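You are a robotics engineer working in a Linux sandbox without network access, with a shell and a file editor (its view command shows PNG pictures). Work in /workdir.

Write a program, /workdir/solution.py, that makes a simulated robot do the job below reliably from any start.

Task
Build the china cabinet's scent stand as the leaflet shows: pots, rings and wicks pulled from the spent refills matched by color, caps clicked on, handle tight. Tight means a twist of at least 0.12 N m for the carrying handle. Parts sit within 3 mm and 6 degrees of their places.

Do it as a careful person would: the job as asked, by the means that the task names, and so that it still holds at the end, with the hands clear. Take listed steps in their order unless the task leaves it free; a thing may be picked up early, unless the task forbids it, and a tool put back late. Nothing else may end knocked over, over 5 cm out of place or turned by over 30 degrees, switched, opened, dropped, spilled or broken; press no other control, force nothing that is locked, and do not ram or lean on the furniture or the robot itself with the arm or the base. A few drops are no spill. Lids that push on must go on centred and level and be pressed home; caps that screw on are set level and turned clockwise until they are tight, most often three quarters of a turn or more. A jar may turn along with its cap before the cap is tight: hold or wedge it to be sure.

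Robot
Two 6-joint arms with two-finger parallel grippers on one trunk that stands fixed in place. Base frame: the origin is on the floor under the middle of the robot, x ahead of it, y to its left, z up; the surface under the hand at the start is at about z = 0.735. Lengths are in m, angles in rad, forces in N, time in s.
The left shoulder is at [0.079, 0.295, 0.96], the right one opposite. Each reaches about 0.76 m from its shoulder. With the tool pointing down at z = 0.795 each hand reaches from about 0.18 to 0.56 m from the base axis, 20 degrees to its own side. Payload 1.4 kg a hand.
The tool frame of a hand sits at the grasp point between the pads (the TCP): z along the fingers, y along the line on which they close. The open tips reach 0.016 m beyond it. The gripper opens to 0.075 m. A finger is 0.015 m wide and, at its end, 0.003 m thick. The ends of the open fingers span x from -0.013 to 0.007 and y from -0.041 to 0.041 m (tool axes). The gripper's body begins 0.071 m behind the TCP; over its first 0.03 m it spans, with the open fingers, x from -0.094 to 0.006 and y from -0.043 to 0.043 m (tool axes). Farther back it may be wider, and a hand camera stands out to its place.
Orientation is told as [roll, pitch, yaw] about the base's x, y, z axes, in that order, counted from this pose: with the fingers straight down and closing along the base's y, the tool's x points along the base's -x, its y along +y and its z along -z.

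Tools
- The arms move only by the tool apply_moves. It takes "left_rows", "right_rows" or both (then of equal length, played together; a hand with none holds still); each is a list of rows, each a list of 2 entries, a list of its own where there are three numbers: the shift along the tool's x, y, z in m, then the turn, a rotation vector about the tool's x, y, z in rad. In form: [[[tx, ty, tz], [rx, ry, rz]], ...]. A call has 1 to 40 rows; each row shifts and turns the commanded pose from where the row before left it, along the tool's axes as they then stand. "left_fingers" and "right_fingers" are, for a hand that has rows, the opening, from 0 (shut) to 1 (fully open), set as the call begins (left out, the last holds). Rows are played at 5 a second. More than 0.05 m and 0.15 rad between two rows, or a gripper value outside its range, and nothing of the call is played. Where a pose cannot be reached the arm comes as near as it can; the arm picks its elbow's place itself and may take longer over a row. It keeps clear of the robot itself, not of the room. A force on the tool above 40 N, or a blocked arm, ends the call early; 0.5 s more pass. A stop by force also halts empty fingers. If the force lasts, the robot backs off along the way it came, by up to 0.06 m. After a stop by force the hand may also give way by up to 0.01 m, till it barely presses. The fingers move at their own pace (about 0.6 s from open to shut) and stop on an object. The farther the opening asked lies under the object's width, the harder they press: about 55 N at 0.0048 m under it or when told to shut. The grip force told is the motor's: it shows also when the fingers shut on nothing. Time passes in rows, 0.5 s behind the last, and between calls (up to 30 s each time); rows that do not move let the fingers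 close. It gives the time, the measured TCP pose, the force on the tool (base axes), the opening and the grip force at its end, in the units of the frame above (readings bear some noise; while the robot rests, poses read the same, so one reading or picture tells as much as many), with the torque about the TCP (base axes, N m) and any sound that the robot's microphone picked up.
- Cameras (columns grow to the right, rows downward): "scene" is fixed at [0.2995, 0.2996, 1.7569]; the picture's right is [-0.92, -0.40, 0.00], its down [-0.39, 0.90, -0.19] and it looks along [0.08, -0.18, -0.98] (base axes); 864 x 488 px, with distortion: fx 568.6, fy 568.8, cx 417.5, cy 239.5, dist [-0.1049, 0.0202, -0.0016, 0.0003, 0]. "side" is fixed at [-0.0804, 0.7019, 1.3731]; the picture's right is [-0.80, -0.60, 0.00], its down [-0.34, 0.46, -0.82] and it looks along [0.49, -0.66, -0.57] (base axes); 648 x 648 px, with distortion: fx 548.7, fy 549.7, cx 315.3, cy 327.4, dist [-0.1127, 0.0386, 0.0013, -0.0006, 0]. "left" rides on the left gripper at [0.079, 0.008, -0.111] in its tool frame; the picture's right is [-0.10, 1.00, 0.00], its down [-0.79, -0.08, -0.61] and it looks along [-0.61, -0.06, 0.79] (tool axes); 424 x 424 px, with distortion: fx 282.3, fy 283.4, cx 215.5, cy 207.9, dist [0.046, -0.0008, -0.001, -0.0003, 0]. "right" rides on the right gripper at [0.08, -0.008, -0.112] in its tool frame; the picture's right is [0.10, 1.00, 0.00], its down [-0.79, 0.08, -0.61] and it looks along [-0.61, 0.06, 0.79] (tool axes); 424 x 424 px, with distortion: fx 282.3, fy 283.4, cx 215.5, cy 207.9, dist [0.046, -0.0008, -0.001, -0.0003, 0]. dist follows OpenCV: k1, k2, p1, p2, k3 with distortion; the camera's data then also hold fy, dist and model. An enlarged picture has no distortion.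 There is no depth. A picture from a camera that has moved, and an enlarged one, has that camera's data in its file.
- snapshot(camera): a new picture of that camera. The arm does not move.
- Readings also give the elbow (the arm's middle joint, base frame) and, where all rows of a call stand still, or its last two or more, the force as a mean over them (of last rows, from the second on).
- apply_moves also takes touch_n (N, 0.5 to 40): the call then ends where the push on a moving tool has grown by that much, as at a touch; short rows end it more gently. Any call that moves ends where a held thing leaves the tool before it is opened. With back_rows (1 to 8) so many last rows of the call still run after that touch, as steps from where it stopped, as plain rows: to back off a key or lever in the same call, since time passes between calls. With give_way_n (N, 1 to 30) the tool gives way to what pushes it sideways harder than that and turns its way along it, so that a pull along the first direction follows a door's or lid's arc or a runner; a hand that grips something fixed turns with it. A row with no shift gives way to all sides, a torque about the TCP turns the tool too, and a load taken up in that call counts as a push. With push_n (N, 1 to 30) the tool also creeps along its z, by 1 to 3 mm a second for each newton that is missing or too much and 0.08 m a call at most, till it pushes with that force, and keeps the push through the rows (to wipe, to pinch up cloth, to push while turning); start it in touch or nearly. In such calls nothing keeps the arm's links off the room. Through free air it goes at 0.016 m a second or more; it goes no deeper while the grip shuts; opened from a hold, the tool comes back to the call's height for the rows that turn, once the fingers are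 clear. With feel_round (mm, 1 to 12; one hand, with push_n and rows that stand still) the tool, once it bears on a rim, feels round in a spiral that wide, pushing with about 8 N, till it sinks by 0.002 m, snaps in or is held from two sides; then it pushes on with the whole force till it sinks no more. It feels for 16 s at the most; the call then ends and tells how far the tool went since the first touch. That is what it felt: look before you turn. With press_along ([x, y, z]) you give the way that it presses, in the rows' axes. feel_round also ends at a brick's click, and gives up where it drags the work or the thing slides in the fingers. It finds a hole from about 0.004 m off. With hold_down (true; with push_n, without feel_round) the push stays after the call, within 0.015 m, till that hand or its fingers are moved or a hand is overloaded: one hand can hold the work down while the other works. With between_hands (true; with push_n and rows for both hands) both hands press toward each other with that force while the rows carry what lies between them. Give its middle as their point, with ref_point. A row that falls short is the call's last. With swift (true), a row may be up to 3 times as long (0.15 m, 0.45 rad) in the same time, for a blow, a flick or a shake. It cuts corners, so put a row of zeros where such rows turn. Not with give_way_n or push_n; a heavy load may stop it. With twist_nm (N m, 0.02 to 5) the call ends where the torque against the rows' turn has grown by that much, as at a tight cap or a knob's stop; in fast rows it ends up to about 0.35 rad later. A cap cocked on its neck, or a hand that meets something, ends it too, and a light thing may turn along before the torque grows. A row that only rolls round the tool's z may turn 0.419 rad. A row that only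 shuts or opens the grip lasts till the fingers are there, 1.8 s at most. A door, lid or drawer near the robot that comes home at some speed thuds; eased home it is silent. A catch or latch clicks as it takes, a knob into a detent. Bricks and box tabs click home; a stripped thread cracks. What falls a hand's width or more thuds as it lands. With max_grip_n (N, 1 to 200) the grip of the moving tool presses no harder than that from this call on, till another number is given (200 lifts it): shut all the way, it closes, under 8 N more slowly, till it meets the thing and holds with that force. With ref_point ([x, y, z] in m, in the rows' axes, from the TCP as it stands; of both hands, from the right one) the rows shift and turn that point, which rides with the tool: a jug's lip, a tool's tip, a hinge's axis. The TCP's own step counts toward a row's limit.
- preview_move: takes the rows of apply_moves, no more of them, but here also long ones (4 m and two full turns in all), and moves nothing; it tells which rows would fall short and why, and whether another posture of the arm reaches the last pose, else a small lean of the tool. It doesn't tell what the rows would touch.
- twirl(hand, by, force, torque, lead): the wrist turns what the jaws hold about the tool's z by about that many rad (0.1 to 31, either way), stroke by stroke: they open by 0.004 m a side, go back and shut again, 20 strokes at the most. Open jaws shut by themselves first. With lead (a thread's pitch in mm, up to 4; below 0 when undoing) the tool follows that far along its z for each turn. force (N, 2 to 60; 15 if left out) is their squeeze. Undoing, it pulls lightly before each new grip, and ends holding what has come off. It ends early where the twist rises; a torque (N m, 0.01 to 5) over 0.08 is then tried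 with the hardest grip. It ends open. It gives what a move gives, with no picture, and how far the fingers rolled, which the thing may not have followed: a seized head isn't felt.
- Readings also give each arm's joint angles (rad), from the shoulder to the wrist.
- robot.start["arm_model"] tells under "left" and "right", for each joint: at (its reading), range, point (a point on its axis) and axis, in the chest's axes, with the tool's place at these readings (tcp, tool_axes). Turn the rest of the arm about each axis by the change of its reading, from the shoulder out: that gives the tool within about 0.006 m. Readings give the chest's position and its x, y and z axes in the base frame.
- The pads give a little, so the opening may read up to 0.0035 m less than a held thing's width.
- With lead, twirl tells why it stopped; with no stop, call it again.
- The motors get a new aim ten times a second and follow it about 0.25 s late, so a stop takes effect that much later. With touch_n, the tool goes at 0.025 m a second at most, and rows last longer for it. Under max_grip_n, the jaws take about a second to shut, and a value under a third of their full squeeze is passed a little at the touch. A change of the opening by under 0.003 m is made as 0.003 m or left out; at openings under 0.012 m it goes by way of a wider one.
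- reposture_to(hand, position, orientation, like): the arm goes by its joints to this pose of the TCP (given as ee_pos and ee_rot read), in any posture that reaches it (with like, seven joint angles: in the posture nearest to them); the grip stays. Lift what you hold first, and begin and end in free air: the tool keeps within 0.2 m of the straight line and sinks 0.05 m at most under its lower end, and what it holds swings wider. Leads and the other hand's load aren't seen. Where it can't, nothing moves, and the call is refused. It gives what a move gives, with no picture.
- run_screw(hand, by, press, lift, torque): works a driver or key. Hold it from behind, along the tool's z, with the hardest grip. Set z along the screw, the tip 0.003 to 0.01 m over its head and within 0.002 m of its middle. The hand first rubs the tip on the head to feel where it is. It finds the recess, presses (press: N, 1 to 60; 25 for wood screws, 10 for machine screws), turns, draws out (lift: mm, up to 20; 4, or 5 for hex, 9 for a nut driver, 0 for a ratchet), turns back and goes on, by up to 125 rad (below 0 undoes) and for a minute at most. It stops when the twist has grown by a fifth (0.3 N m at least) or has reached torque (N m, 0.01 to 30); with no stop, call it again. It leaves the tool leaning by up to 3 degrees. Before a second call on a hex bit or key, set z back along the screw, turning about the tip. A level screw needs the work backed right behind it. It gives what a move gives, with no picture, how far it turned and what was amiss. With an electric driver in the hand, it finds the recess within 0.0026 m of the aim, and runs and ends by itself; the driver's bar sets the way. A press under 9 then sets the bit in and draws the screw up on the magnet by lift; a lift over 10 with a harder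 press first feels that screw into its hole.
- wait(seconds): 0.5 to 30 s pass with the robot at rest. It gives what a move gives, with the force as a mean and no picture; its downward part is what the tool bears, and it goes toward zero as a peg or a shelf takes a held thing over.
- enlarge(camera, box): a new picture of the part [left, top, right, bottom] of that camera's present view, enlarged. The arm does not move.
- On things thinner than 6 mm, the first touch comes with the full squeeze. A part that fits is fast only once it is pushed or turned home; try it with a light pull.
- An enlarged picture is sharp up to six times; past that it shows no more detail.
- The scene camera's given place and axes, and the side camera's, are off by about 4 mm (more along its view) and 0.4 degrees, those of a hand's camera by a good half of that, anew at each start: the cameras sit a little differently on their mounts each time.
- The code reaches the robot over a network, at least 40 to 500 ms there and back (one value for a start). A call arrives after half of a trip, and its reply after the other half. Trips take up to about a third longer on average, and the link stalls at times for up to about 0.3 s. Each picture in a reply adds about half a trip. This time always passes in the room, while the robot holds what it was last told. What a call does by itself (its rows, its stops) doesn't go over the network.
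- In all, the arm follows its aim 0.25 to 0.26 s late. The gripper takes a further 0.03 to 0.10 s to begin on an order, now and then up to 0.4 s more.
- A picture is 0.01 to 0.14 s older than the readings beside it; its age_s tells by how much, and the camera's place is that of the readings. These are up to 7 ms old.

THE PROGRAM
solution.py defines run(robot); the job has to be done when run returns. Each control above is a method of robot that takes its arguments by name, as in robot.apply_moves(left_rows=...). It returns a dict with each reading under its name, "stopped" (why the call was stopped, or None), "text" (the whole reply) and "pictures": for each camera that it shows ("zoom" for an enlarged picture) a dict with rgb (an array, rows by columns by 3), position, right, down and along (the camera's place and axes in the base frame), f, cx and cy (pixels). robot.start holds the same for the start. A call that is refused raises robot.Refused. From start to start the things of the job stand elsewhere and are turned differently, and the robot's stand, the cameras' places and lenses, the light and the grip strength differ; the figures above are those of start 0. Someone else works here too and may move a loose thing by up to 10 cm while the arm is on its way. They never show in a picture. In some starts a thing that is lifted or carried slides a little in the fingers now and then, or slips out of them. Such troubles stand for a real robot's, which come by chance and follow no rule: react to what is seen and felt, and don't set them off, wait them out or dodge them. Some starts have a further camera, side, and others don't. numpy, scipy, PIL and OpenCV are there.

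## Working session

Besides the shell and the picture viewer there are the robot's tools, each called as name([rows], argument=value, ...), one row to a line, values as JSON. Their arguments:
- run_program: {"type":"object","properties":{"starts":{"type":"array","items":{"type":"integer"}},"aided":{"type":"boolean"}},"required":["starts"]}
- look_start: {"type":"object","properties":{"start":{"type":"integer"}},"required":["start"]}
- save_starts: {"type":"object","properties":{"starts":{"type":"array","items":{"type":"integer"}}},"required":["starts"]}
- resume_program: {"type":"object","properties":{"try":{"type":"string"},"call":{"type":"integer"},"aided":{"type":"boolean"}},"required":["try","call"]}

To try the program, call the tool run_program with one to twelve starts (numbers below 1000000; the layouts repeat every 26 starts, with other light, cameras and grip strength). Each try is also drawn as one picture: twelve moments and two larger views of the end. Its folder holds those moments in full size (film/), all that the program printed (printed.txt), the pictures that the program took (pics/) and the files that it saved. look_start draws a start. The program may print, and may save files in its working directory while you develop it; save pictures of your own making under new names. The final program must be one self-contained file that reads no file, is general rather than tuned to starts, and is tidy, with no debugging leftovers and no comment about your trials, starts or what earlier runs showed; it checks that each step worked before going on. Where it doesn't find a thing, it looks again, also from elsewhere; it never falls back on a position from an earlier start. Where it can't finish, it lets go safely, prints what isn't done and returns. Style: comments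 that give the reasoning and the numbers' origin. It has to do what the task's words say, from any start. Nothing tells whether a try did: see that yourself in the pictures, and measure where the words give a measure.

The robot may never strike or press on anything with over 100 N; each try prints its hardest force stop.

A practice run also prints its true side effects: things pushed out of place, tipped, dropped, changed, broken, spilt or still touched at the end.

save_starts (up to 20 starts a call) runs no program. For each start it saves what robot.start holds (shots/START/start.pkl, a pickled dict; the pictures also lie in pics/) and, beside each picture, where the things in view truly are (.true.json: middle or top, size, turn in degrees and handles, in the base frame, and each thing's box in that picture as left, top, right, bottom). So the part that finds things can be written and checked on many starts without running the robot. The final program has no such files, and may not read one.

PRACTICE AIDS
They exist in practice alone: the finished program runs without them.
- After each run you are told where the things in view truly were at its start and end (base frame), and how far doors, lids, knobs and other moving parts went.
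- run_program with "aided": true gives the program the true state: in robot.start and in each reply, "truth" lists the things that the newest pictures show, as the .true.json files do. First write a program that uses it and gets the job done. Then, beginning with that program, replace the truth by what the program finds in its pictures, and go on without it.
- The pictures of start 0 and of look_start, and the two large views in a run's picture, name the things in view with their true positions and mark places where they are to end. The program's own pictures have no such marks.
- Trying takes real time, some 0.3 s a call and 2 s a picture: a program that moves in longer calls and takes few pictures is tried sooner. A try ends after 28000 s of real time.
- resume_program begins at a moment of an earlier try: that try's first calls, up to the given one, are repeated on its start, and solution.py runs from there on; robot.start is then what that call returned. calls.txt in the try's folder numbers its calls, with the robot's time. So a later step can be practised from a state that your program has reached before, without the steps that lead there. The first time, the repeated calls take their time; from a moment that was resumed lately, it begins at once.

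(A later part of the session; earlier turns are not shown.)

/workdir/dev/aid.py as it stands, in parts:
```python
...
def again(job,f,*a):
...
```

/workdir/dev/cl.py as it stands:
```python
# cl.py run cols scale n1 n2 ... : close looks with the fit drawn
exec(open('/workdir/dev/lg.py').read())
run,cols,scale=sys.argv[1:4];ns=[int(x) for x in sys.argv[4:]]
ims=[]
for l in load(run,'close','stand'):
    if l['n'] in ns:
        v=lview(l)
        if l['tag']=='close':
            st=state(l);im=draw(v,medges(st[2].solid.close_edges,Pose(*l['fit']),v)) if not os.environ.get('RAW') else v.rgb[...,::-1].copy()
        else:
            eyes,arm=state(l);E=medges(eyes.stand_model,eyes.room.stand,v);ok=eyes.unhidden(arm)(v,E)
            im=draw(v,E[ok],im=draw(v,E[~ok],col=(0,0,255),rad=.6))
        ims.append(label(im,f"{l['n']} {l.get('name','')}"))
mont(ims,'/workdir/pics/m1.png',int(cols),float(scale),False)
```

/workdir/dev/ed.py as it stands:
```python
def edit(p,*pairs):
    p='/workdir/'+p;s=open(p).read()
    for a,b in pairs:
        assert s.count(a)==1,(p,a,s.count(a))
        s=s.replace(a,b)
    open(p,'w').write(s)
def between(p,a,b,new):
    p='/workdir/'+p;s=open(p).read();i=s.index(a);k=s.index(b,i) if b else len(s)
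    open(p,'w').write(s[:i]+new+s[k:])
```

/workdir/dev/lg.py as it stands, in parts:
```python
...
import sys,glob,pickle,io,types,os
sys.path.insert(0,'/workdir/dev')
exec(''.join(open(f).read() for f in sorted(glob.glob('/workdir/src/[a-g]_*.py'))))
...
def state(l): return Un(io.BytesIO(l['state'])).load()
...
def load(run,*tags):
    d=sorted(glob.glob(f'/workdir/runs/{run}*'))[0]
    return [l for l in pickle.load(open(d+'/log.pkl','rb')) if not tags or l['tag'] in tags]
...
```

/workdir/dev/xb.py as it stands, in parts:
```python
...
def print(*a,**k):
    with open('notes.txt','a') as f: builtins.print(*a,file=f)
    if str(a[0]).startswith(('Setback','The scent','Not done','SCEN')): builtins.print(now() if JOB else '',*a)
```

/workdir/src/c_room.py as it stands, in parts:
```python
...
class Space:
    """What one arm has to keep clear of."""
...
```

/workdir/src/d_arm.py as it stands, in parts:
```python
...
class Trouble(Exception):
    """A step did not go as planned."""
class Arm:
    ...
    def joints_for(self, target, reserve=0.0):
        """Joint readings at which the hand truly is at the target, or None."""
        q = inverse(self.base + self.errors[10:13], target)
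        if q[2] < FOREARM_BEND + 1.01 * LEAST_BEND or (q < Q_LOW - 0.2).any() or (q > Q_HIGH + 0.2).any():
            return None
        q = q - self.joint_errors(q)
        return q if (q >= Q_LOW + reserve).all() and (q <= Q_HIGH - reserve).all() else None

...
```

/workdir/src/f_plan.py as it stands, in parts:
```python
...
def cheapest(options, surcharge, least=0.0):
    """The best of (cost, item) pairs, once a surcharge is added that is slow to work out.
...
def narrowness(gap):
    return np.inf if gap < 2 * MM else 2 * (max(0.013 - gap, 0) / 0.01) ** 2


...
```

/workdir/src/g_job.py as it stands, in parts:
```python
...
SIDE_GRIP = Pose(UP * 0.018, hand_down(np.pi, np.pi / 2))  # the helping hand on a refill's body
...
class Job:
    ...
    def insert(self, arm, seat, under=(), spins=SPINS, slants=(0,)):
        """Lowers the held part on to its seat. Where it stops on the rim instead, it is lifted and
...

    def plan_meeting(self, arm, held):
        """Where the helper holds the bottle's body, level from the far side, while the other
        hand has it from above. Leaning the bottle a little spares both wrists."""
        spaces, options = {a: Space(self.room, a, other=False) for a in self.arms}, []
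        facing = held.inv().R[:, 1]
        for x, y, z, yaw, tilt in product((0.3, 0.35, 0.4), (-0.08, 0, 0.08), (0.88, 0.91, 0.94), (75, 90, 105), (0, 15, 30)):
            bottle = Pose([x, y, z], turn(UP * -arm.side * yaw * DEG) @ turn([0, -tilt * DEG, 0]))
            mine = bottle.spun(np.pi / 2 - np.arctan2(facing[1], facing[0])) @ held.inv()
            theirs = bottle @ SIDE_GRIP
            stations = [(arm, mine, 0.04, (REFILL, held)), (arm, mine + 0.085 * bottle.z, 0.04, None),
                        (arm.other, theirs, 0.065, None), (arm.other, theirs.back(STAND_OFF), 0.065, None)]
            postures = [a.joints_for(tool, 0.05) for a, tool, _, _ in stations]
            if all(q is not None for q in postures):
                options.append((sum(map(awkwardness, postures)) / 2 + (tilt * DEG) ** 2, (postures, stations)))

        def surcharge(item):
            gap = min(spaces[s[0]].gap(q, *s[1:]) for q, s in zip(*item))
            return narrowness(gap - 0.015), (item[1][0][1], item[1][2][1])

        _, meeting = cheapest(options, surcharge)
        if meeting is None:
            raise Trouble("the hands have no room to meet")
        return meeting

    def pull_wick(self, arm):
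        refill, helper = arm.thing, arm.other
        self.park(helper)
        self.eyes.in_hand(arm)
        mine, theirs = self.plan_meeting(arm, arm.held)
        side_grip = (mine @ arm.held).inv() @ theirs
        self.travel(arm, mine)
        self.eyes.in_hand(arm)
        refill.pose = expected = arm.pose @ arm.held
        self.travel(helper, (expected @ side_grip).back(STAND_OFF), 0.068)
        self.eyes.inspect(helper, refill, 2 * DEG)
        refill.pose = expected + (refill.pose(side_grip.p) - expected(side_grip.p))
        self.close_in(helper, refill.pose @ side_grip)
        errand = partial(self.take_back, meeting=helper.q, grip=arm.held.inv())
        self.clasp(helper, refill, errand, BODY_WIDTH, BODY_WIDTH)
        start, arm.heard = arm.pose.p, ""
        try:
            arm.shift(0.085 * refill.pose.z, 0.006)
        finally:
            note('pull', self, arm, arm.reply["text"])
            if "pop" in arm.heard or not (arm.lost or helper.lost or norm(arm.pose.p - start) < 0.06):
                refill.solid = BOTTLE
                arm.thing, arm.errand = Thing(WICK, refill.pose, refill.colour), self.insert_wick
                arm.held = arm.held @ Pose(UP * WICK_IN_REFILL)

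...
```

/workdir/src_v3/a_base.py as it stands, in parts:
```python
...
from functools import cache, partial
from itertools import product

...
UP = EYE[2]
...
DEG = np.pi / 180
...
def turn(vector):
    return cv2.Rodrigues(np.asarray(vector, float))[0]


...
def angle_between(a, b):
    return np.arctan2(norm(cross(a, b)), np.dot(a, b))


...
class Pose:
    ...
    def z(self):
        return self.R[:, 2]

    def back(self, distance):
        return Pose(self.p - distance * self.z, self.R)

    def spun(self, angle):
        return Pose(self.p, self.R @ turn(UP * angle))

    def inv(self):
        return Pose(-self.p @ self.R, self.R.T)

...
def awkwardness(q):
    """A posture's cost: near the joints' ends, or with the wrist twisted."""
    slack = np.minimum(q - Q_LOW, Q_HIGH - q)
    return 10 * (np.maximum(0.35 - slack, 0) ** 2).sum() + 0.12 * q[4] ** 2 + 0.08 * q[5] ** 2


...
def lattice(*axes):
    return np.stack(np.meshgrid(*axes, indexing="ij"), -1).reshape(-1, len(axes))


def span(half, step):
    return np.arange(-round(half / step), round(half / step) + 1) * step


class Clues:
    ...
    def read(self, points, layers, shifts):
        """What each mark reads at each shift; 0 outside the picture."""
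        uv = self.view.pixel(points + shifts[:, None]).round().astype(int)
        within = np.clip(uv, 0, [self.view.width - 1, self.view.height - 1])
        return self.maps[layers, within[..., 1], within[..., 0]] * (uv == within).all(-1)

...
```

```bash
cd /workdir && RAW=1 python3 dev/cl.py 031_start119 3 .8 429 443 731 && cp pics/m1.png pics/a.png && python3 dev/cl.py 031_start114 3 .8 521 537 551 552 && cp pics/m1.png pics/b.png && python3 dev/cl.py 031_start128 3 .8 616 629 643 && python3 -c "
import cv2,numpy as np
a=[cv2.imread('/workdir/pics/'+n+'.png') for n in ('a','b','m1')];w=max(x.shape[1] for x in a)
cv2.imwrite('/workdir/pics/m2.png',np.vstack([np.pad(x,((0,0),(0,w-x.shape[1]),(0,0))) for x in a]))"; grep -A40 "^\[ 601" runs/031_start128/notes.txt | cut -c1-190 | grep -v "stand\|survey"; grep -A8 "^\[ 458" runs/031_start119/notes.txt | cut -c1-190;  grep -A8 "^\[ 538" runs/031_start114/notes.txt | cut -c1-190
```

```text
[ 601 t  964 r 1685 c 186]   close left cap  score 0.47 share 0.28/205 moved [  5.8 -16.3   6.9] [-0.2 -2.2 22.9] est-true [-58.   12.    7.3] tilt 88.1/90 yaw -22/-73.0
[ 602 t  964 r 1697 c 192]   close left cap  score 0.49 share 0.33/214 moved [  0.9 -16.2  10.5] [ 4.6  6.7 11. ] est-true [-63.   12.1  10.9] tilt 98.1/90 yaw -34/-73.0
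Setback: the cap is not where it was.
[ 615 t  994 r 1739 c 200]   close left cap  score 0.83 share 0.61/197 moved [-1.1  2.1 -0.2] [-0.7  0.5  3. ] est-true [-7.8  9.7  0.2] tilt 90.7/90 yaw 18/-73.0
[ 616 t  994 r 1748 c 206]   close left cap  score 0.73 share 0.46/170 moved [-0.   4.3 -1.8] [ 1.5  8.6 12.5] est-true [-6.7 11.9 -1.4] tilt 97.4/90 yaw 28/-73.0
[ 616 t  994 r 1748 c 206] rake left cap [0.7813 0.4266 0.7514] [0.7802 0.4287 0.7512] [ 0.9368  0.1643 -0.309 ]
[ 628 t 1025 r 1790 c 214]   close left cap  score 0.82 share 0.65/213 moved [ 2.   4.1 -3.2] [-1.1 -1.2  1. ] est-true [-4.5 12.7 -2.8] tilt 89.2/90 yaw 16/-74.0
[ 629 t 1025 r 1808 c 220]   close left cap  score 0.77 share 0.48/176 moved [ 5.2  5.9 -4.1] [-4.7 11.3 13.8] est-true [-1.3 14.5 -3.7] tilt 102.2/90 yaw 29/-74.0
[ 629 t 1025 r 1808 c 220] rake left cap [0.7665 0.4266 0.7514] [0.7685 0.4307 0.7482] [ 0.8691  0.1556 -0.4695]
[ 639 t 1046 r 1837 c 226] plan cap left cost 1.0 at [0.736  0.4217 0.7514] rest [0.375  0.4778 0.7652]
[ 642 t 1058 r 1849 c 229]   close left cap  score 0.86 share 0.58/164 moved [-0.4  0.2 -1.4] [ 0.8  1.5 -0.8] est-true [-8.4  9.9 -1. ] tilt 91.2/90 yaw 14/-76.0
[ 643 t 1058 r 1861 c 233]   close left cap  score 0.83 share 0.51/65 moved [12.2 -6.8 -7.7] [ -2.2   8.2 -19.4] est-true [ 4.1  2.9 -7.3] tilt 98.4/90 yaw -5/-76.0
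[ 647 t 1070 r 1868 c 233] clasp left cap lean 49 w 0.0311
[ 653 t 1083 r 1891 c 234] down left cap [0.379  0.4638 0.7594]
[ 659 t 1086 r 1904 c 238] plan cap left cost 1.7 at [0.3727 0.4867 0.7594] rest [0.488  0.3033 0.7681]
[ 662 t 1096 r 1914 c 242]   close left cap  score 0.76 share 0.72/193 moved [-3.2  4.5 -0.2] [ 0.5 -4.4 -1.3] est-true [-8.5 11.1  0.2] tilt 90.6/90 yaw 104/13.0
[ 666 t 1104 r 1922 c 242] clasp left cap lean 39 w 0.0308
[ 669 t 1112 r 1942 c 245]   close left cap held score 0.87 share 0.73/164 moved [-0.5  0.   0.6] [-0.  -0.6 -0.1] est-true [-5.3  8.8  1.7] tilt 0.4/0 yaw -159/-33.0
[ 673 t 1119 r 1955 c 245] down left cap [0.4948 0.3039 0.743 ]
[ 679 t 1123 r 1974 c 249] plan cap left cost 0.0 at [0.4943 0.3016 0.764 ] rest None
[ 682 t 1133 r 1983 c 250]   close left cap  score 0.87 share 0.82/217 moved [-0.6  1.   0.6] [ 0.2  0.  -0.6] est-true [-6.2  9.6  0.6] tilt 0.2/0 yaw -88/-34.0
[ 685 t 1137 r 1989 c 250] clasp left cap lean 10 w 0.0314
[ 689 t 1142 r 2003 c 253]   close left cap held score 0.84 share 0.76/167 moved [-0.3  0.3 -0.5] [0.3 0.1 3.9] est-true [-5.4  8.9  0.7] tilt 0.3/0 yaw -113/-61.0
[ 697 t 1153 r 2018 c 254] above left cap lean 10 miss [ 0.1 -0.5 14. ]
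[ 701 t 1157 r 2027 c 254] lowered cap height 2.4 miss [0.1 0.5]
[ 702 t 1158 r 2031 c 254] press 8.0 lag [-14.   9. -22.] F [-0.5  1.2  8.9] False
[ 703 t 1159 r 2034 c 254] press 12.0 lag [-22.  13. -31.] F [ 0.8 -0.1 14.7] False
[ 704 t 1160 r 2038 c 254] press 16.0 lag [-29.  16. -40.] F [ 0.5 -0.4 15.9] True
[ 458 t  713 r 1227 c 138]   close right cap  score 0.93 share 0.17/2 moved [ 0.3 -0.6 -0.1] [-0.1  0.2 -0.5] est-true [-0.8  3.   0.3] tilt 89.7/90 yaw -151/134.0
Setback: the cap is not where it was.
[ 468 t  726 r 1244 c 139] check stand share 0.67/840 [0.3 0.4] -0.1
[ 468 t  726 r 1266 c 146] survey loose 9 built 8 missing []
[ 468 t  726 r 1268 c 146] plan cap right cost 0.8 at [ 0.5579 -0.2324  0.7594] rest [ 0.4683 -0.1014  0.7644]
[ 471 t  741 r 1284 c 150]   close right cap  score 0.77 share 0.79/208 moved [ 0.9 -0.3 -2. ] [0.9 0.1 8.4] est-true [-0.2  3.3 -1.6] tilt 90.4/90 yaw -142/134.0
[ 475 t  749 r 1293 c 150] clasp right cap lean 11 w 0.0316
[ 481 t  759 r 1307 c 150] down right cap [ 0.4883 -0.1068  0.7594]
[ 487 t  763 r 1317 c 151] check stand share 0.67/839 [0.3 0.4] -0.1
[ 538 t  811 r 1423 c 152]   close left cap  score 0.75 share 0.53/166 moved [ 3. -7. -1.] [19.5  4.7 -1.9] est-true [-6.1 -8.5 -0.6] tilt 69.9/90 yaw 103/-166.0
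Setback: the cap is not where it was.
[ 550 t  829 r 1442 c 154] check stand share 0.67/807 [0.5 0.4] 0.1
[ 550 t  829 r 1445 c 157] survey loose 8 built 9 missing []
[ 550 t  829 r 1447 c 159] plan cap left cost 1.1 at [0.565  0.2808 0.7594] rest [0.5015 0.2903 0.7644]
[ 553 t  843 r 1462 c 162]   close left cap  score 0.81 share 0.73/228 moved [ 2.  -0.2 -0.3] [ 1.5 -4.1 -3. ] est-true [-5.  -5.4  0.1] tilt 90.5/90 yaw -78/-166.0
[ 556 t  850 r 1469 c 162] clasp left cap lean 9 w 0.031
[ 562 t  865 r 1493 c 163] down left cap [0.508  0.2724 0.7594]
[ 570 t  869 r 1505 c 165] check stand share 0.66/797 [0.5 0.4] 0.1
```

View /workdir/pics/m2.png

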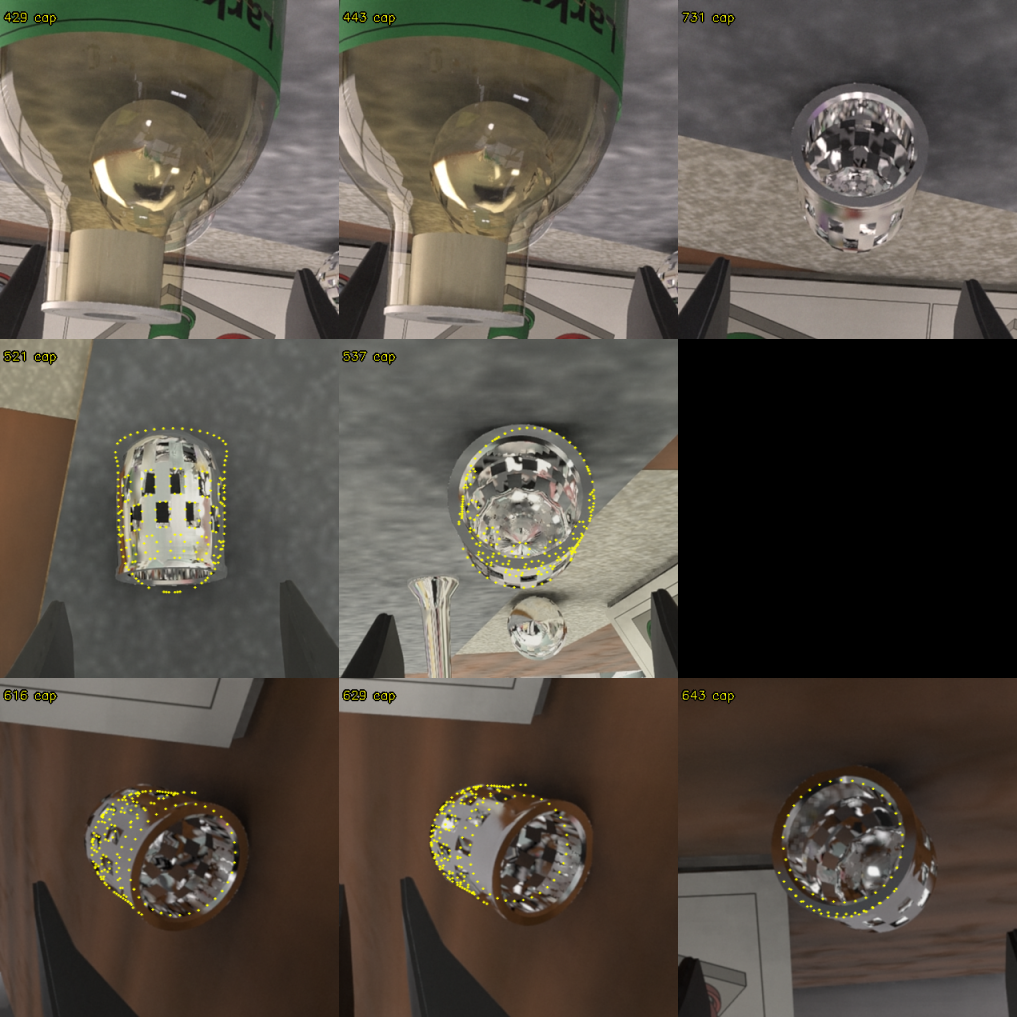

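```bash
cd /workdir && grep -A60 "plan handle" runs/031_start128/notes.txt | cut -c1-170 | head -60; grep "stroke\|handle" runs/031_start116/notes.txt | cut -c1-150 | tail -12
```

```text
[ 713 t 1169 r 2064 c 257] plan handle left cost 0.2 at [0.6089 0.1555 0.808 ] rest None
[ 716 t 1178 r 2072 c 257]   close left handle  score 0.85 share 0.66/182 moved [ 0.4 -0.2  0. ] [0.3 0.5 0. ] est-true [-5.7  8.4  0. ] tilt 0.5/0 yaw -30/0.0
[ 722 t 1184 r 2078 c 257] clasp left handle lean 33 w 0.0272
[ 725 t 1191 r 2091 c 258]   stand left moved [-1.  -0.2  0.2]
[ 726 t 1191 r 2093 c 258]   close left handle held score 0.88 share 0.57/148 moved [-0.4 -1.1 -2.5] [ 0.9 -0.1 -0. ] est-true [-6.1  7.7  1.1] tilt 1.1/1 yaw -72/73.0
[ 728 t 1194 r 2097 c 259]   stand left moved [-0.2 -1.6 -1. ]
[ 732 t 1198 r 2102 c 259] above left handle lean 32 miss [ 0.4 -0.2 13.9]
[ 736 t 1201 r 2109 c 259] lowered handle height 0.6 miss [ 0.5 -0.4]
[ 737 t 1207 r 2129 c 259] stroke turned 174 stops 0 T [-0.1  -0.44  0.07]
[ 741 t 1222 r 2156 c 259] stroke turned 367 stops 0 T [-0.02 -0.31  0.09]
[ 745 t 1236 r 2180 c 259] stroke turned 559 stops 0 T [-0.11 -0.2   0.05]
[ 749 t 1249 r 2205 c 259] stroke turned 751 stops 0 T [ 0.   -0.15  0.08]
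[ 753 t 1263 r 2234 c 259] stroke turned 943 stops 0 T [ 0.06 -0.01  0.03]
[ 757 t 1277 r 2262 c 259] stroke turned 1135 stops 0 T [ 0.05 -0.08  0.09]
[ 762 t 1297 r 2309 c 259] stroke turned 1327 stops 0 T [-0.12 -0.19  0.04]
[ 766 t 1314 r 2335 c 259] STOP left [-0.337   0.384   1.82    0.33    0.0768  0.134 ] 40 [-0.2564  0.4536  1.699   0.5335  0.4026  0.7302] ['stopped in row 31 (left hand
[ 766 t 1314 r 2335 c 259] stroke turned 1431 stops 1 T [ 0.02  0.06 -0.13]
Setback: the fingers miss the handle.
[ 777 t 1326 r 2358 c 261] check stand share 0.69/480 [ 0.5 -0.6] -0.1
[ 777 t 1326 r 2359 c 262] survey loose 4 built 13 missing []
[ 780 t 1336 r 2367 c 263]   stand left moved [ 0.1  0.6 -0.3]
[ 785 t 1343 r 2381 c 263] STOP left [-0.363   0.71    1.229   0.993   0.0628  0.309 ] 30 [-0.3844  0.7162  1.241   1.1981  0.1819  1.8577] ['stopped in row 7 (left hand)
[ 785 t 1343 r 2381 c 263] stroke turned 1443 stops 1 T [-0.02  0.05  0.  ]
[ 789 t 1350 r 2393 c 263] STOP left [-0.325   0.714   1.232   1.21   -0.1552 -1.735 ] 40 [-0.3704  0.724   1.2298  1.0099  0.106   0.6047] ['stopped in row 2 (left hand)
[ 789 t 1350 r 2393 c 263] stroke turned 1444 stops 2 T [-0.03  0.01 -0.06]
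[ 797 t 1357 r 2407 c 265] check stand share 0.70/428 [0.8 0. ] -2.5
[ 797 t 1357 r 2408 c 265] survey loose 4 built 13 missing []
The scent stand is built.
[ 699 t 1327 r 2197 c 233] clasp left handle lean 20 w 0.0275
[ 703 t 1334 r 2211 c 234]   close left handle held score 0.91 share 0.75/167 moved [0.3 0.6 0.5] [ 0.3 -0.  -0. ] est-true [10.1  6.7 -0.2] tilt 0.3/
[ 711 t 1344 r 2224 c 234] above left handle lean 20 miss [ 0.7  0.1 13.5]
[ 715 t 1349 r 2232 c 234] lowered handle height 0.1 miss [-1.2  1.2]
[ 716 t 1355 r 2248 c 234] stroke turned 192 stops 0 T [-0.37 -0.4   0.06]
[ 720 t 1372 r 2281 c 234] stroke turned 402 stops 0 T [-0.45 -0.49  0.07]
[ 724 t 1391 r 2306 c 234] stroke turned 612 stops 0 T [-0.54 -0.54  0.06]
[ 728 t 1409 r 2340 c 234] stroke turned 822 stops 0 T [-0.36 -0.48  0.12]
[ 732 t 1428 r 2379 c 235] stroke turned 1032 stops 0 T [-0.42 -0.49  0.04]
[ 736 t 1445 r 2413 c 235] stroke turned 1242 stops 0 T [-0.27 -0.3   0.04]
[ 741 t 1474 r 2482 c 235] stroke turned 1447 stops 1 T [-0.03 -0.11 -0.07]
[ 745 t 1484 r 2495 c 235] stroke turned 1448 stops 2 T [-0.04 -0.05 -0.11]
```

```bash
cd /workdir && cp -r src src_v4 && cat dev/ed.py && cat > /tmp/p.py <<'EOF'
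import sys;sys.path.insert(0,'/workdir/dev')
from ed import *
between('/workdir/src/g_job.py','    def plan_meeting(self, arm, held):','    def pull_wick(self, arm):','''    def plan_meeting(self, arm, held):
        """Where the helper holds the bottle's body, level from the far side, while the other hand
        has it from above. That is low over the bare mat and away from the table's edge, so that
        a bottle that falls can be stood up again. Leaning it a little spares both wrists."""
        room, facing = self.room, held.inv().R[:, 1]
        spaces = {a: Space(room, a, other=False) for a in self.arms}
        places = lattice(span(0.09, 0.03) - 0.03, span(0.24, 0.03), np.arange(0.12, 0.23, 0.025))
        clear = cdist(room.mat(places)[:, :2], spaces[arm].cloud[:, :2]).min(1)
        costs = 15 * np.maximum(-0.03 - places[:, 0], 0) + 15 * np.maximum(0.06 - clear, 0) + 5 * places[:, 2]

        def surcharge(option):
            place, yaw, tilt = option
            bottle = Pose(place, turn(UP * -arm.side * yaw * DEG) @ turn([0, -tilt * DEG, 0]))
            mine = bottle.spun(np.pi / 2 - np.arctan2(facing[1], facing[0])) @ held.inv()
            theirs = bottle @ SIDE_GRIP
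            stations = [(arm, mine + 0.085 * bottle.z, 0.04, None), (arm.other, theirs.back(STAND_OFF), 0.065, None),
                        (arm, mine, 0.04, (REFILL, held)), (arm.other, theirs, 0.065, None)]
            postures = list(takewhile(lambda q: q is not None, (a.joints_for(tool, 0.05) for a, tool, _, _ in stations)))
            if len(postures) < len(stations):
                return NOTHING
            gap = min(spaces[s[0]].gap(q, *s[1:]) for q, s in zip(postures, stations))
            return sum(map(awkwardness, postures)) / 2 + narrowness(gap - 0.015), (mine, theirs)

        _, meeting = cheapest([(cost + (tilt * DEG) ** 2, (place, yaw, tilt)) for cost, place in zip(costs, room.mat(places))
                               for yaw in (50, 70, 90) for tilt in (0, 15, 30)], surcharge)
        if meeting is None:
            raise Trouble("the hands have no room to meet")
        return meeting

''')
edit('/workdir/src/a_base.py',('from itertools import product','from itertools import product, takewhile'))
EOF
python3 /tmp/p.py; cat > dev/q38.py <<'EOF'
exec(open('/workdir/dev/lg.py').read())
import time
for d in sorted(glob.glob('/workdir/runs/031*'))[int(sys.argv[1])::2]:
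    seen=set()
    for l in load(os.path.basename(d),'close'):
        if l['name'].endswith('refill') and 'empty' not in l['name'] and l['held'] and l['name'] not in seen and l['name'].split()[0] in('yellow','green'):
            seen.add(l['name']);eyes,arm=state(l)[:2]
            job=Job.__new__(Job);job.room,job.arms,job.eyes=eyes.room,eyes.arms,eyes
            t0=time.time();mine,theirs=job.plan_meeting(arm,arm.held);b=mine@arm.held
            qs=[arm.joints_for(mine),arm.joints_for(mine+.085*b.z),arm.other.joints_for(theirs),arm.other.joints_for(theirs.back(STAND_OFF))]
            print(d[-3:],arm.name[0],f'{time.time()-t0:.1f}s',b.p.round(2),'mat',eyes.room.mat.inv()(b.p).round(2),'tilt',round(angle_between(b.z,UP)/DEG),'yaw',round(np.arctan2(*theirs.z[[1,0]])/DEG),'awk',np.round([awkwardness(q) for q in qs],1),qs[0].round(1),qs[2].round(1),flush=True)
EOF
export OMP_NUM_THREADS=1; (python3 dev/q38.py 0 > /tmp/o0 &) ; python3 dev/q38.py 1; sleep 5; cat /tmp/o0
```

```text
def edit(p,*pairs):
    p='/workdir/'+p;s=open(p).read()
    for a,b in pairs:
        assert s.count(a)==1,(p,a,s.count(a))
        s=s.replace(a,b)
    open(p,'w').write(s)
def between(p,a,b,new):
    p='/workdir/'+p;s=open(p).read();i=s.index(a);k=s.index(b,i) if b else len(s)
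    open(p,'w').write(s[:i]+new+s[k:])
112 l 0.1s [0.3  0.08 0.88] mat [-0.14  0.03  0.14] tilt 15 yaw 105 awk [0.  0.1 0.1 0.2] [-0.6 -0.2  2.1  0.7  0.4  0.6] [ 0.7  0.4  2.2 -0.5 -1.  -0.5]
112 r 0.1s [ 0.3  -0.08  0.88] mat [-0.14 -0.13  0.14] tilt 15 yaw -90 awk [0.1 0.2 0.1 0.1] [ 0.6 -0.   2.   0.9 -0.5 -0.9] [-0.8  0.3  2.4 -0.8  0.8  0.2]
114 l 0.1s [0.3  0.08 0.88] mat [-0.14 -0.06  0.14] tilt 15 yaw 90 awk [0.1 0.2 0.1 0.1] [-0.5 -0.1  2.   0.8  0.5  1. ] [ 0.8  0.4  2.3 -0.8 -0.8 -0.2]
114 r 0.1s [ 0.3  -0.08  0.88] mat [-0.14 -0.22  0.14] tilt 15 yaw -90 awk [0.1 0.2 0.1 0.1] [ 0.5 -0.   2.   0.9 -0.5 -0.9] [-0.8  0.3  2.4 -0.9  0.8  0.3]
119 l 0.1s [ 0.3  -0.    0.88] mat [-0.2  -0.05  0.14] tilt 15 yaw 90 awk [0.1 0.1 0.1 0.2] [-0.7  0.1  1.8  0.8  0.5  0.8] [ 0.6  0.2  2.5 -0.7 -1.  -0.4]
119 r 0.1s [ 0.3  -0.08  0.88] mat [-0.2  -0.13  0.14] tilt 15 yaw -105 awk [0.  0.1 0.2 0.3] [ 0.6 -0.1  2.1  0.8 -0.4 -0.6] [-0.7  0.4  2.2 -0.5  1.1  0.5]
122 l 0.1s [0.3  0.08 0.88] mat [-0.14  0.08  0.14] tilt 15 yaw 90 awk [0.1 0.2 0.1 0.1] [-0.5 -0.1  2.   0.8  0.5  0.9] [ 0.8  0.4  2.4 -0.8 -0.8 -0.2]
122 r 0.1s [ 0.3  -0.    0.88] mat [-0.14  0.    0.14] tilt 15 yaw -90 awk [0.1 0.1 0.1 0.3] [ 0.8  0.1  1.8  0.8 -0.4 -0.7] [-0.6  0.2  2.5 -0.8  1.   0.4]
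124 l 0.1s [0.3  0.08 0.88] mat [-0.2   0.03  0.14] tilt 15 yaw 90 awk [0.1 0.2 0.1 0.1] [-0.6 -0.1  2.   0.9  0.5  0.9] [ 0.8  0.4  2.4 -0.7 -0.8 -0.3]
124 r 0.1s [ 0.3  -0.08  0.88] mat [-0.21 -0.13  0.14] tilt 15 yaw -105 awk [0.1 0.1 0.1 0.2] [ 0.6 -0.1  2.1  0.8 -0.4 -0.7] [-0.7  0.4  2.2 -0.5  1.1  0.5]
129 l 0.1s [0.3  0.08 0.88] mat [-0.2   0.03  0.14] tilt 15 yaw 105 awk [0.1 0.1 0.1 0.2] [-0.5 -0.2  2.1  0.7  0.5  0.7] [ 0.7  0.4  2.2 -0.5 -1.  -0.5]
129 r 0.1s [0.3  0.   0.88] mat [-0.2  -0.05  0.14] tilt 15 yaw -90 awk [0.1 0.1 0.1 0.3] [ 0.7  0.1  1.8  0.8 -0.4 -0.7] [-0.5  0.2  2.5 -0.7  1.   0.5]
111 l 0.1s [0.3  0.08 0.88] mat [-0.15 -0.06  0.14] tilt 15 yaw 90 awk [0.1 0.2 0.1 0.1] [-0.5 -0.1  2.   0.9  0.5  1. ] [ 0.8  0.4  2.4 -0.8 -0.8 -0.3]
111 r 0.1s [ 0.3  -0.08  0.88] mat [-0.15 -0.22  0.14] tilt 15 yaw -90 awk [0.1 0.2 0.1 0.1] [ 0.5 -0.1  2.   0.8 -0.6 -1. ] [-0.8  0.3  2.4 -0.8  0.8  0.3]
113 l 0.1s [0.3  0.08 0.88] mat [-0.2   0.03  0.14] tilt 15 yaw 105 awk [0.  0.1 0.2 0.3] [-0.6 -0.1  2.1  0.8  0.4  0.6] [ 0.7  0.4  2.2 -0.5 -1.1 -0.5]
113 r 0.1s [ 0.3  -0.08  0.88] mat [-0.2  -0.13  0.14] tilt 15 yaw -90 awk [0.1 0.2 0.1 0.1] [ 0.6 -0.1  2.   0.9 -0.5 -0.9] [-0.8  0.4  2.3 -0.8  0.8  0.2]
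116 l 0.1s [0.3  0.08 0.91] mat [-0.11  0.08  0.17] tilt 15 yaw 105 awk [0.  0.1 0.2 0.3] [-0.7 -0.2  2.   0.8  0.4  0.6] [ 0.7  0.3  2.2 -0.4 -1.1 -0.5]
116 r 0.1s [0.35 0.   0.88] mat [-0.06 -0.    0.14] tilt 15 yaw -90 awk [0.1 0.1 0.1 0.2] [ 0.7  0.2  1.7  0.8 -0.5 -0.8] [-0.5  0.2  2.5 -0.7  1.   0.4]
120 l 0.1s [0.3  0.08 0.91] mat [-0.14 -0.07  0.17] tilt 15 yaw 105 awk [0.1 0.2 0.1 0.2] [-0.6 -0.1  1.9  0.9  0.4  0.7] [ 0.7  0.3  2.2 -0.5 -1.  -0.4]
120 r 0.1s [ 0.3  -0.08  0.88] mat [-0.14 -0.23  0.14] tilt 15 yaw -90 awk [0.1 0.1 0.1 0.1] [ 0.6 -0.1  2.   0.8 -0.5 -0.8] [-0.8  0.4  2.3 -0.8  0.8  0.3]
123 l 0.1s [0.3  0.   0.88] mat [-0.2  -0.09  0.14] tilt 15 yaw 90 awk [0.1 0.1 0.2 0.3] [-0.8  0.1  1.8  0.8  0.4  0.7] [ 0.6  0.2  2.6 -0.7 -1.  -0.4]
128 l 0.1s [0.3  0.08 0.88] mat [-0.19 -0.07  0.14] tilt 15 yaw 90 awk [0.1 0.2 0.1 0.1] [-0.6 -0.   2.   0.8  0.5  1. ] [ 0.8  0.3  2.4 -0.8 -0.7 -0.2]
128 r 0.1s [ 0.3  -0.    0.91] mat [-0.19 -0.15  0.17] tilt 15 yaw -90 awk [0.1 0.1 0.1 0.2] [ 0.7  0.   1.8  0.8 -0.5 -0.7] [-0.6  0.1  2.5 -0.6  0.9  0.4]Traceback (most recent call last):
  File "/tmp/p.py", line 3, in <module>
    between('/workdir/src/g_job.py','    def plan_meeting(self, arm, held):','    def pull_wick(self, arm):','''    def plan_meeting(self, arm, held):
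    ~~~~~~~^^^^^^^^^^^^^^^^^^^^^^^^^^^^^^^^^^^^^^^^^^^^^^^^^^^^^^^^^^^^^^^^^^^^^^^^^^^^^^^^^^^^^^^^^^^^^^^^^^^^^^^^^^^^^^^^^^^^^^^^^^^^^^^^^^^^^^^^^^^
            """Where the helper holds the bottle's body, level from the far side, while the other hand
            ^^^^^^^^^^^^^^^^^^^^^^^^^^^^^^^^^^^^^^^^^^^^^^^^^^^^^^^^^^^^^^^^^^^^^^^^^^^^^^^^^^^^^^^^^^
    ...<26 lines>...
    
    
    ''')
    ^^^^
  File "/workdir/dev/ed.py", line 8, in between
    p='/workdir/'+p;s=open(p).read();i=s.index(a);k=s.index(b,i) if b else len(s)
                      ~~~~^^^
FileNotFoundError: [Errno 2] No such file or directory: '/workdir//workdir/src/g_job.py'
```

```bash
cd /workdir && sed -i "s#'/workdir/src/#'src/#" /tmp/p.py && python3 /tmp/p.py; export OMP_NUM_THREADS=1; (python3 dev/q38.py 0 > /tmp/o0 &) ; python3 dev/q38.py 1; sleep 5; cat /tmp/o0
```

```text
112 l 0.5s [0.41 0.17 0.86] mat [-0.03  0.12  0.12] tilt 30 yaw 110 awk [0.2 0.2 0.2 0.2] [-0.   0.1  2.   0.6  0.8  1. ] [ 0.8  1.   0.9  0.6 -0.9 -0.8]
112 r 0.5s [0.41 0.17 0.86] mat [-0.03  0.12  0.12] tilt 30 yaw -90 awk [0.1 0.1 0.3 0.4] [ 0.8  0.7  1.2  0.6 -0.5 -0.6] [-0.1  0.4  1.9  0.7  1.1  1.4]
114 l 0.5s [ 0.41 -0.01  0.86] mat [-0.03 -0.15  0.12] tilt 30 yaw 90 awk [0.1 0.2 0.1 0.2] [-0.5  0.3  1.7  0.5  0.7  1. ] [ 0.5  0.5  1.9  0.1 -0.9 -0.8]
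114 r 0.4s [ 0.41 -0.01  0.86] mat [-0.03 -0.15  0.12] tilt 30 yaw -90 awk [0.1 0.2 0.1 0.2] [ 0.4  0.4  1.7  0.6 -0.8 -1. ] [-0.5  0.4  1.9 -0.   0.9  0.8]
119 l 0.3s [ 0.47 -0.07  0.86] mat [-0.03 -0.12  0.12] tilt 30 yaw 90 awk [0.1 0.2 0.2 0.3] [-0.5  0.7  1.2  0.7  0.7  0.9] [ 0.3  0.6  1.6  0.5 -1.  -1. ]
119 r 0.5s [0.47 0.14 0.86] mat [-0.03  0.09  0.12] tilt 30 yaw -90 awk [0.1 0.1 0.3 0.3] [ 0.6  0.9  0.9  0.8 -0.6 -0.7] [-0.1  0.6  1.7  0.7  1.1  1.4]
122 l 0.6s [0.41 0.12 0.86] mat [-0.03  0.12  0.12] tilt 30 yaw 110 awk [0.1 0.2 0.2 0.2] [-0.2  0.1  2.1  0.5  0.7  0.9] [ 0.7  0.9  1.2  0.5 -1.  -0.9]
122 r 0.5s [0.41 0.12 0.86] mat [-0.03  0.12  0.12] tilt 30 yaw -90 awk [0.1 0.1 0.2 0.3] [ 0.7  0.6  1.4  0.5 -0.6 -0.7] [-0.2  0.4  2.   0.4  1.   1.2]
124 l 0.2s [ 0.48 -0.06  0.86] mat [-0.03 -0.12  0.12] tilt 30 yaw 90 awk [0.1 0.1 0.2 0.3] [-0.5  0.7  1.3  0.7  0.7  0.9] [ 0.3  0.6  1.6  0.5 -1.  -1.1]
124 r 0.5s [0.47 0.15 0.86] mat [-0.03  0.09  0.12] tilt 30 yaw -90 awk [0.1 0.2 0.3 0.3] [ 0.6  0.9  0.9  0.8 -0.7 -0.7] [-0.1  0.6  1.6  0.7  1.1  1.4]
129 l 0.3s [ 0.47 -0.07  0.86] mat [-0.03 -0.12  0.12] tilt 30 yaw 90 awk [0.2 0.2 0.2 0.2] [-0.5  0.7  1.3  0.7  0.9  0.9] [ 0.3  0.6  1.6  0.5 -1.  -1. ]
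129 r 0.5s [0.47 0.14 0.86] mat [-0.03  0.09  0.12] tilt 30 yaw -90 awk [0.1 0.1 0.3 0.4] [ 0.6  0.8  0.9  0.8 -0.6 -0.7] [-0.1  0.7  1.6  0.8  1.1  1.4]
111 l 0.5s [ 0.42 -0.01  0.86] mat [-0.03 -0.15  0.12] tilt 30 yaw 90 awk [0.1 0.2 0.1 0.2] [-0.4  0.3  1.7  0.6  0.8  1. ] [ 0.5  0.5  1.9  0.1 -0.9 -0.8]
111 r 0.7s [ 0.42 -0.01  0.86] mat [-0.03 -0.15  0.12] tilt 30 yaw -90 awk [0.2 0.2 0.1 0.2] [ 0.4  0.3  1.8  0.5 -0.9 -1. ] [-0.5  0.5  1.9  0.   0.9  0.8]
113 l 0.3s [ 0.47 -0.07  0.86] mat [-0.03 -0.12  0.12] tilt 30 yaw 90 awk [0.1 0.1 0.2 0.3] [-0.5  0.7  1.2  0.8  0.7  0.8] [ 0.3  0.6  1.7  0.4 -1.  -1. ]
113 r 0.4s [0.47 0.17 0.86] mat [-0.03  0.12  0.12] tilt 30 yaw -90 awk [0.1 0.2 0.3 0.4] [ 0.7  0.9  0.8  0.7 -0.6 -0.7] [-0.   0.6  1.6  0.9  1.1  1.4]
116 l 0.8s [0.38 0.12 0.86] mat [-0.03  0.12  0.12] tilt 30 yaw 110 awk [0.1 0.2 0.2 0.2] [-0.2 -0.2  2.3  0.4  0.7  0.8] [ 0.7  0.7  1.5  0.3 -1.  -0.9]
116 r 0.8s [0.38 0.12 0.86] mat [-0.03  0.12  0.12] tilt 30 yaw -90 awk [0.1 0.1 0.2 0.3] [ 0.7  0.4  1.7  0.4 -0.6 -0.6] [-0.2  0.2  2.2  0.3  1.1  1.1]
120 l 0.4s [ 0.41 -0.    0.86] mat [-0.03 -0.15  0.12] tilt 30 yaw 90 awk [0.1 0.2 0.1 0.2] [-0.4  0.4  1.7  0.7  0.7  1. ] [ 0.5  0.4  1.9 -0.  -0.8 -0.7]
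120 r 0.4s [ 0.41 -0.    0.86] mat [-0.03 -0.15  0.12] tilt 30 yaw -90 awk [0.1 0.2 0.1 0.2] [ 0.4  0.3  1.7  0.5 -0.7 -0.9] [-0.5  0.5  1.9  0.1  0.9  0.8]
123 l 0.2s [ 0.47 -0.03  0.86] mat [-0.03 -0.12  0.12] tilt 30 yaw 90 awk [0.1 0.2 0.2 0.2] [-0.4  0.6  1.3  0.8  0.7  1. ] [ 0.4  0.6  1.6  0.3 -1.  -0.9]
128 l 0.3s [0.46 0.   0.86] mat [-0.03 -0.15  0.12] tilt 30 yaw 90 awk [0.2 0.2 0.1 0.2] [-0.4  0.5  1.4  0.7  0.8  1.1] [ 0.4  0.6  1.7  0.2 -0.9 -0.8]
128 r 0.3s [0.46 0.   0.86] mat [-0.03 -0.15  0.12] tilt 30 yaw -90 awk [0.2 0.2 0.2 0.2] [ 0.4  0.5  1.5  0.6 -0.9 -1. ] [-0.4  0.6  1.6  0.2  0.9  0.9]
```

```bash
cd /workdir && sed -i 's/np.arange(0.12, 0.23, 0.025))/np.arange(0.06, 0.23, 0.02))/' src/g_job.py; export OMP_NUM_THREADS=1; (python3 dev/q38.py 0 > /tmp/o0 &) ; python3 dev/q38.py 1; sleep 3; cat dev/e31.py
```

```text
112 l 2.2s [ 0.5  -0.13  0.82] mat [ 0.06 -0.18  0.08] tilt 30 yaw 90 awk [0.1 0.1 0.3 0.3] [-0.6  1.   0.8  0.7  0.7  0.7] [ 0.1  0.8  1.5  0.6 -1.  -1.3]
112 r 1.7s [0.44 0.17 0.82] mat [0.   0.12 0.08] tilt 30 yaw -90 awk [0.1 0.1 0.3 0.4] [ 0.7  0.8  1.1  0.5 -0.6 -0.6] [-0.   0.6  1.8  0.6  1.1  1.4]
114 l 1.4s [ 0.44 -0.01  0.8 ] mat [ 0.   -0.15  0.06] tilt 30 yaw 110 awk [0.1 0.1 0.3 0.4] [-0.5  0.3  2.   0.   0.5  0.6] [ 0.4  0.9  1.4  0.8 -1.1 -1.4]
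114 r 1.9s [ 0.41 -0.01  0.86] mat [-0.03 -0.15  0.12] tilt 30 yaw -90 awk [0.1 0.2 0.1 0.2] [ 0.4  0.4  1.7  0.6 -0.8 -1. ] [-0.5  0.4  1.9 -0.   0.9  0.8]
119 l 1.0s [ 0.47 -0.07  0.84] mat [-0.03 -0.12  0.1 ] tilt 30 yaw 90 awk [0.1 0.2 0.2 0.3] [-0.5  0.7  1.3  0.6  0.7  0.9] [ 0.3  0.7  1.7  0.4 -1.  -1. ]
119 r 1.1s [0.47 0.17 0.82] mat [-0.03  0.12  0.08] tilt 30 yaw -90 awk [0.1 0.1 0.3 0.5] [ 0.7  1.   0.9  0.7 -0.6 -0.7] [-0.   0.7  1.7  0.7  1.1  1.5]
122 l 1.9s [ 0.5  -0.12  0.8 ] mat [ 0.06 -0.12  0.06] tilt 30 yaw 90 awk [0.1 0.1 0.3 0.3] [-0.6  1.   1.   0.6  0.7  0.8] [ 0.1  0.8  1.5  0.5 -1.  -1.3]
122 r 2.0s [0.44 0.12 0.82] mat [-0.    0.12  0.08] tilt 30 yaw -90 awk [0.1 0.1 0.2 0.3] [ 0.6  0.7  1.3  0.5 -0.6 -0.7] [-0.2  0.6  1.9  0.4  1.   1.2]
124 l 1.1s [ 0.48 -0.06  0.84] mat [-0.03 -0.12  0.1 ] tilt 30 yaw 90 awk [0.1 0.1 0.2 0.3] [-0.5  0.7  1.3  0.6  0.7  0.9] [ 0.3  0.7  1.6  0.4 -1.  -1.1]
124 r 1.0s [0.47 0.18 0.82] mat [-0.03  0.12  0.08] tilt 30 yaw -90 awk [0.1 0.1 0.3 0.4] [ 0.7  1.   0.9  0.7 -0.6 -0.7] [-0.   0.7  1.7  0.7  1.1  1.5]
129 l 1.0s [ 0.47 -0.07  0.84] mat [-0.03 -0.12  0.1 ] tilt 30 yaw 90 awk [0.2 0.2 0.2 0.2] [-0.5  0.7  1.3  0.6  0.9  0.9] [ 0.3  0.6  1.7  0.4 -1.  -1. ]
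129 r 1.4s [0.47 0.17 0.82] mat [-0.03  0.12  0.08] tilt 30 yaw -90 awk [0.1 0.1 0.3 0.6] [ 0.7  0.9  0.9  0.7 -0.6 -0.7] [-0.   0.7  1.6  0.8  1.1  1.6]
# short jobs with faults put in; which ones depends on the order in which the starts come up
import os
def scenario(tag,n):
    for i in range(99):
        try: os.mkdir(f'/workdir/tmp/{tag}_{i}');return i%n
        except FileExistsError: pass
def with_faults(robot,wicks,drops,spin=0,stop_after=None):
    drops=list(drops);follow=Arm.follow
    def faulty(arm,way,pace=1.0):
        if arm.thing and drops and arm.thing.solid is drops[0][0] and not arm.other.thing is arm.thing and (drops[0][0] is not BOTTLE or arm.errand.__class__ is types.MethodType):
            _,n=drops.pop(0);print(now(),'FAULT: dropping',arm.thing)
            n=min(n,len(way)-4);follow(arm,way[:max(n,2)],pace);thing=arm.thing;arm.thing=None
            play=arm.play;arm.play=lambda aims,**k: play(aims,0.06);follow(arm,way[max(n,2)-1:max(n,2)+3],1);del arm.play
            arm.thing=thing;arm.grip(0)
        follow(arm,way,pace)
    Arm.follow=faulty
    put_back=Job.put_back
    def turned(job,arm):
        arm.thing.home=arm.thing.home.spun(spin);put_back(job,arm)
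    if spin: Job.put_back=turned
    undone=Job.undone
    def fewer(job):
        r=job.room
        for c in ORDER[wicks:]:
            if r.placed(POT,c) and not r.placed(WICK,c): r.built.append(Thing(WICK,r.ring(c)+UP*WICK_IN_POT,c))
        return [u for u in undone(job) if not stop_after or u[0] not in stop_after]
    Job.undone=fewer
    run_job(robot)
def main(robot):
    k=scenario('a',4);print('SCENARIO',k)
    with_faults(robot,*[(1,[],np.pi/2),(1,[(BOTTLE,3)]),(1,[(WICK,3)]),(1,[(REFILL,3),(HANDLE,2)])][k])
```

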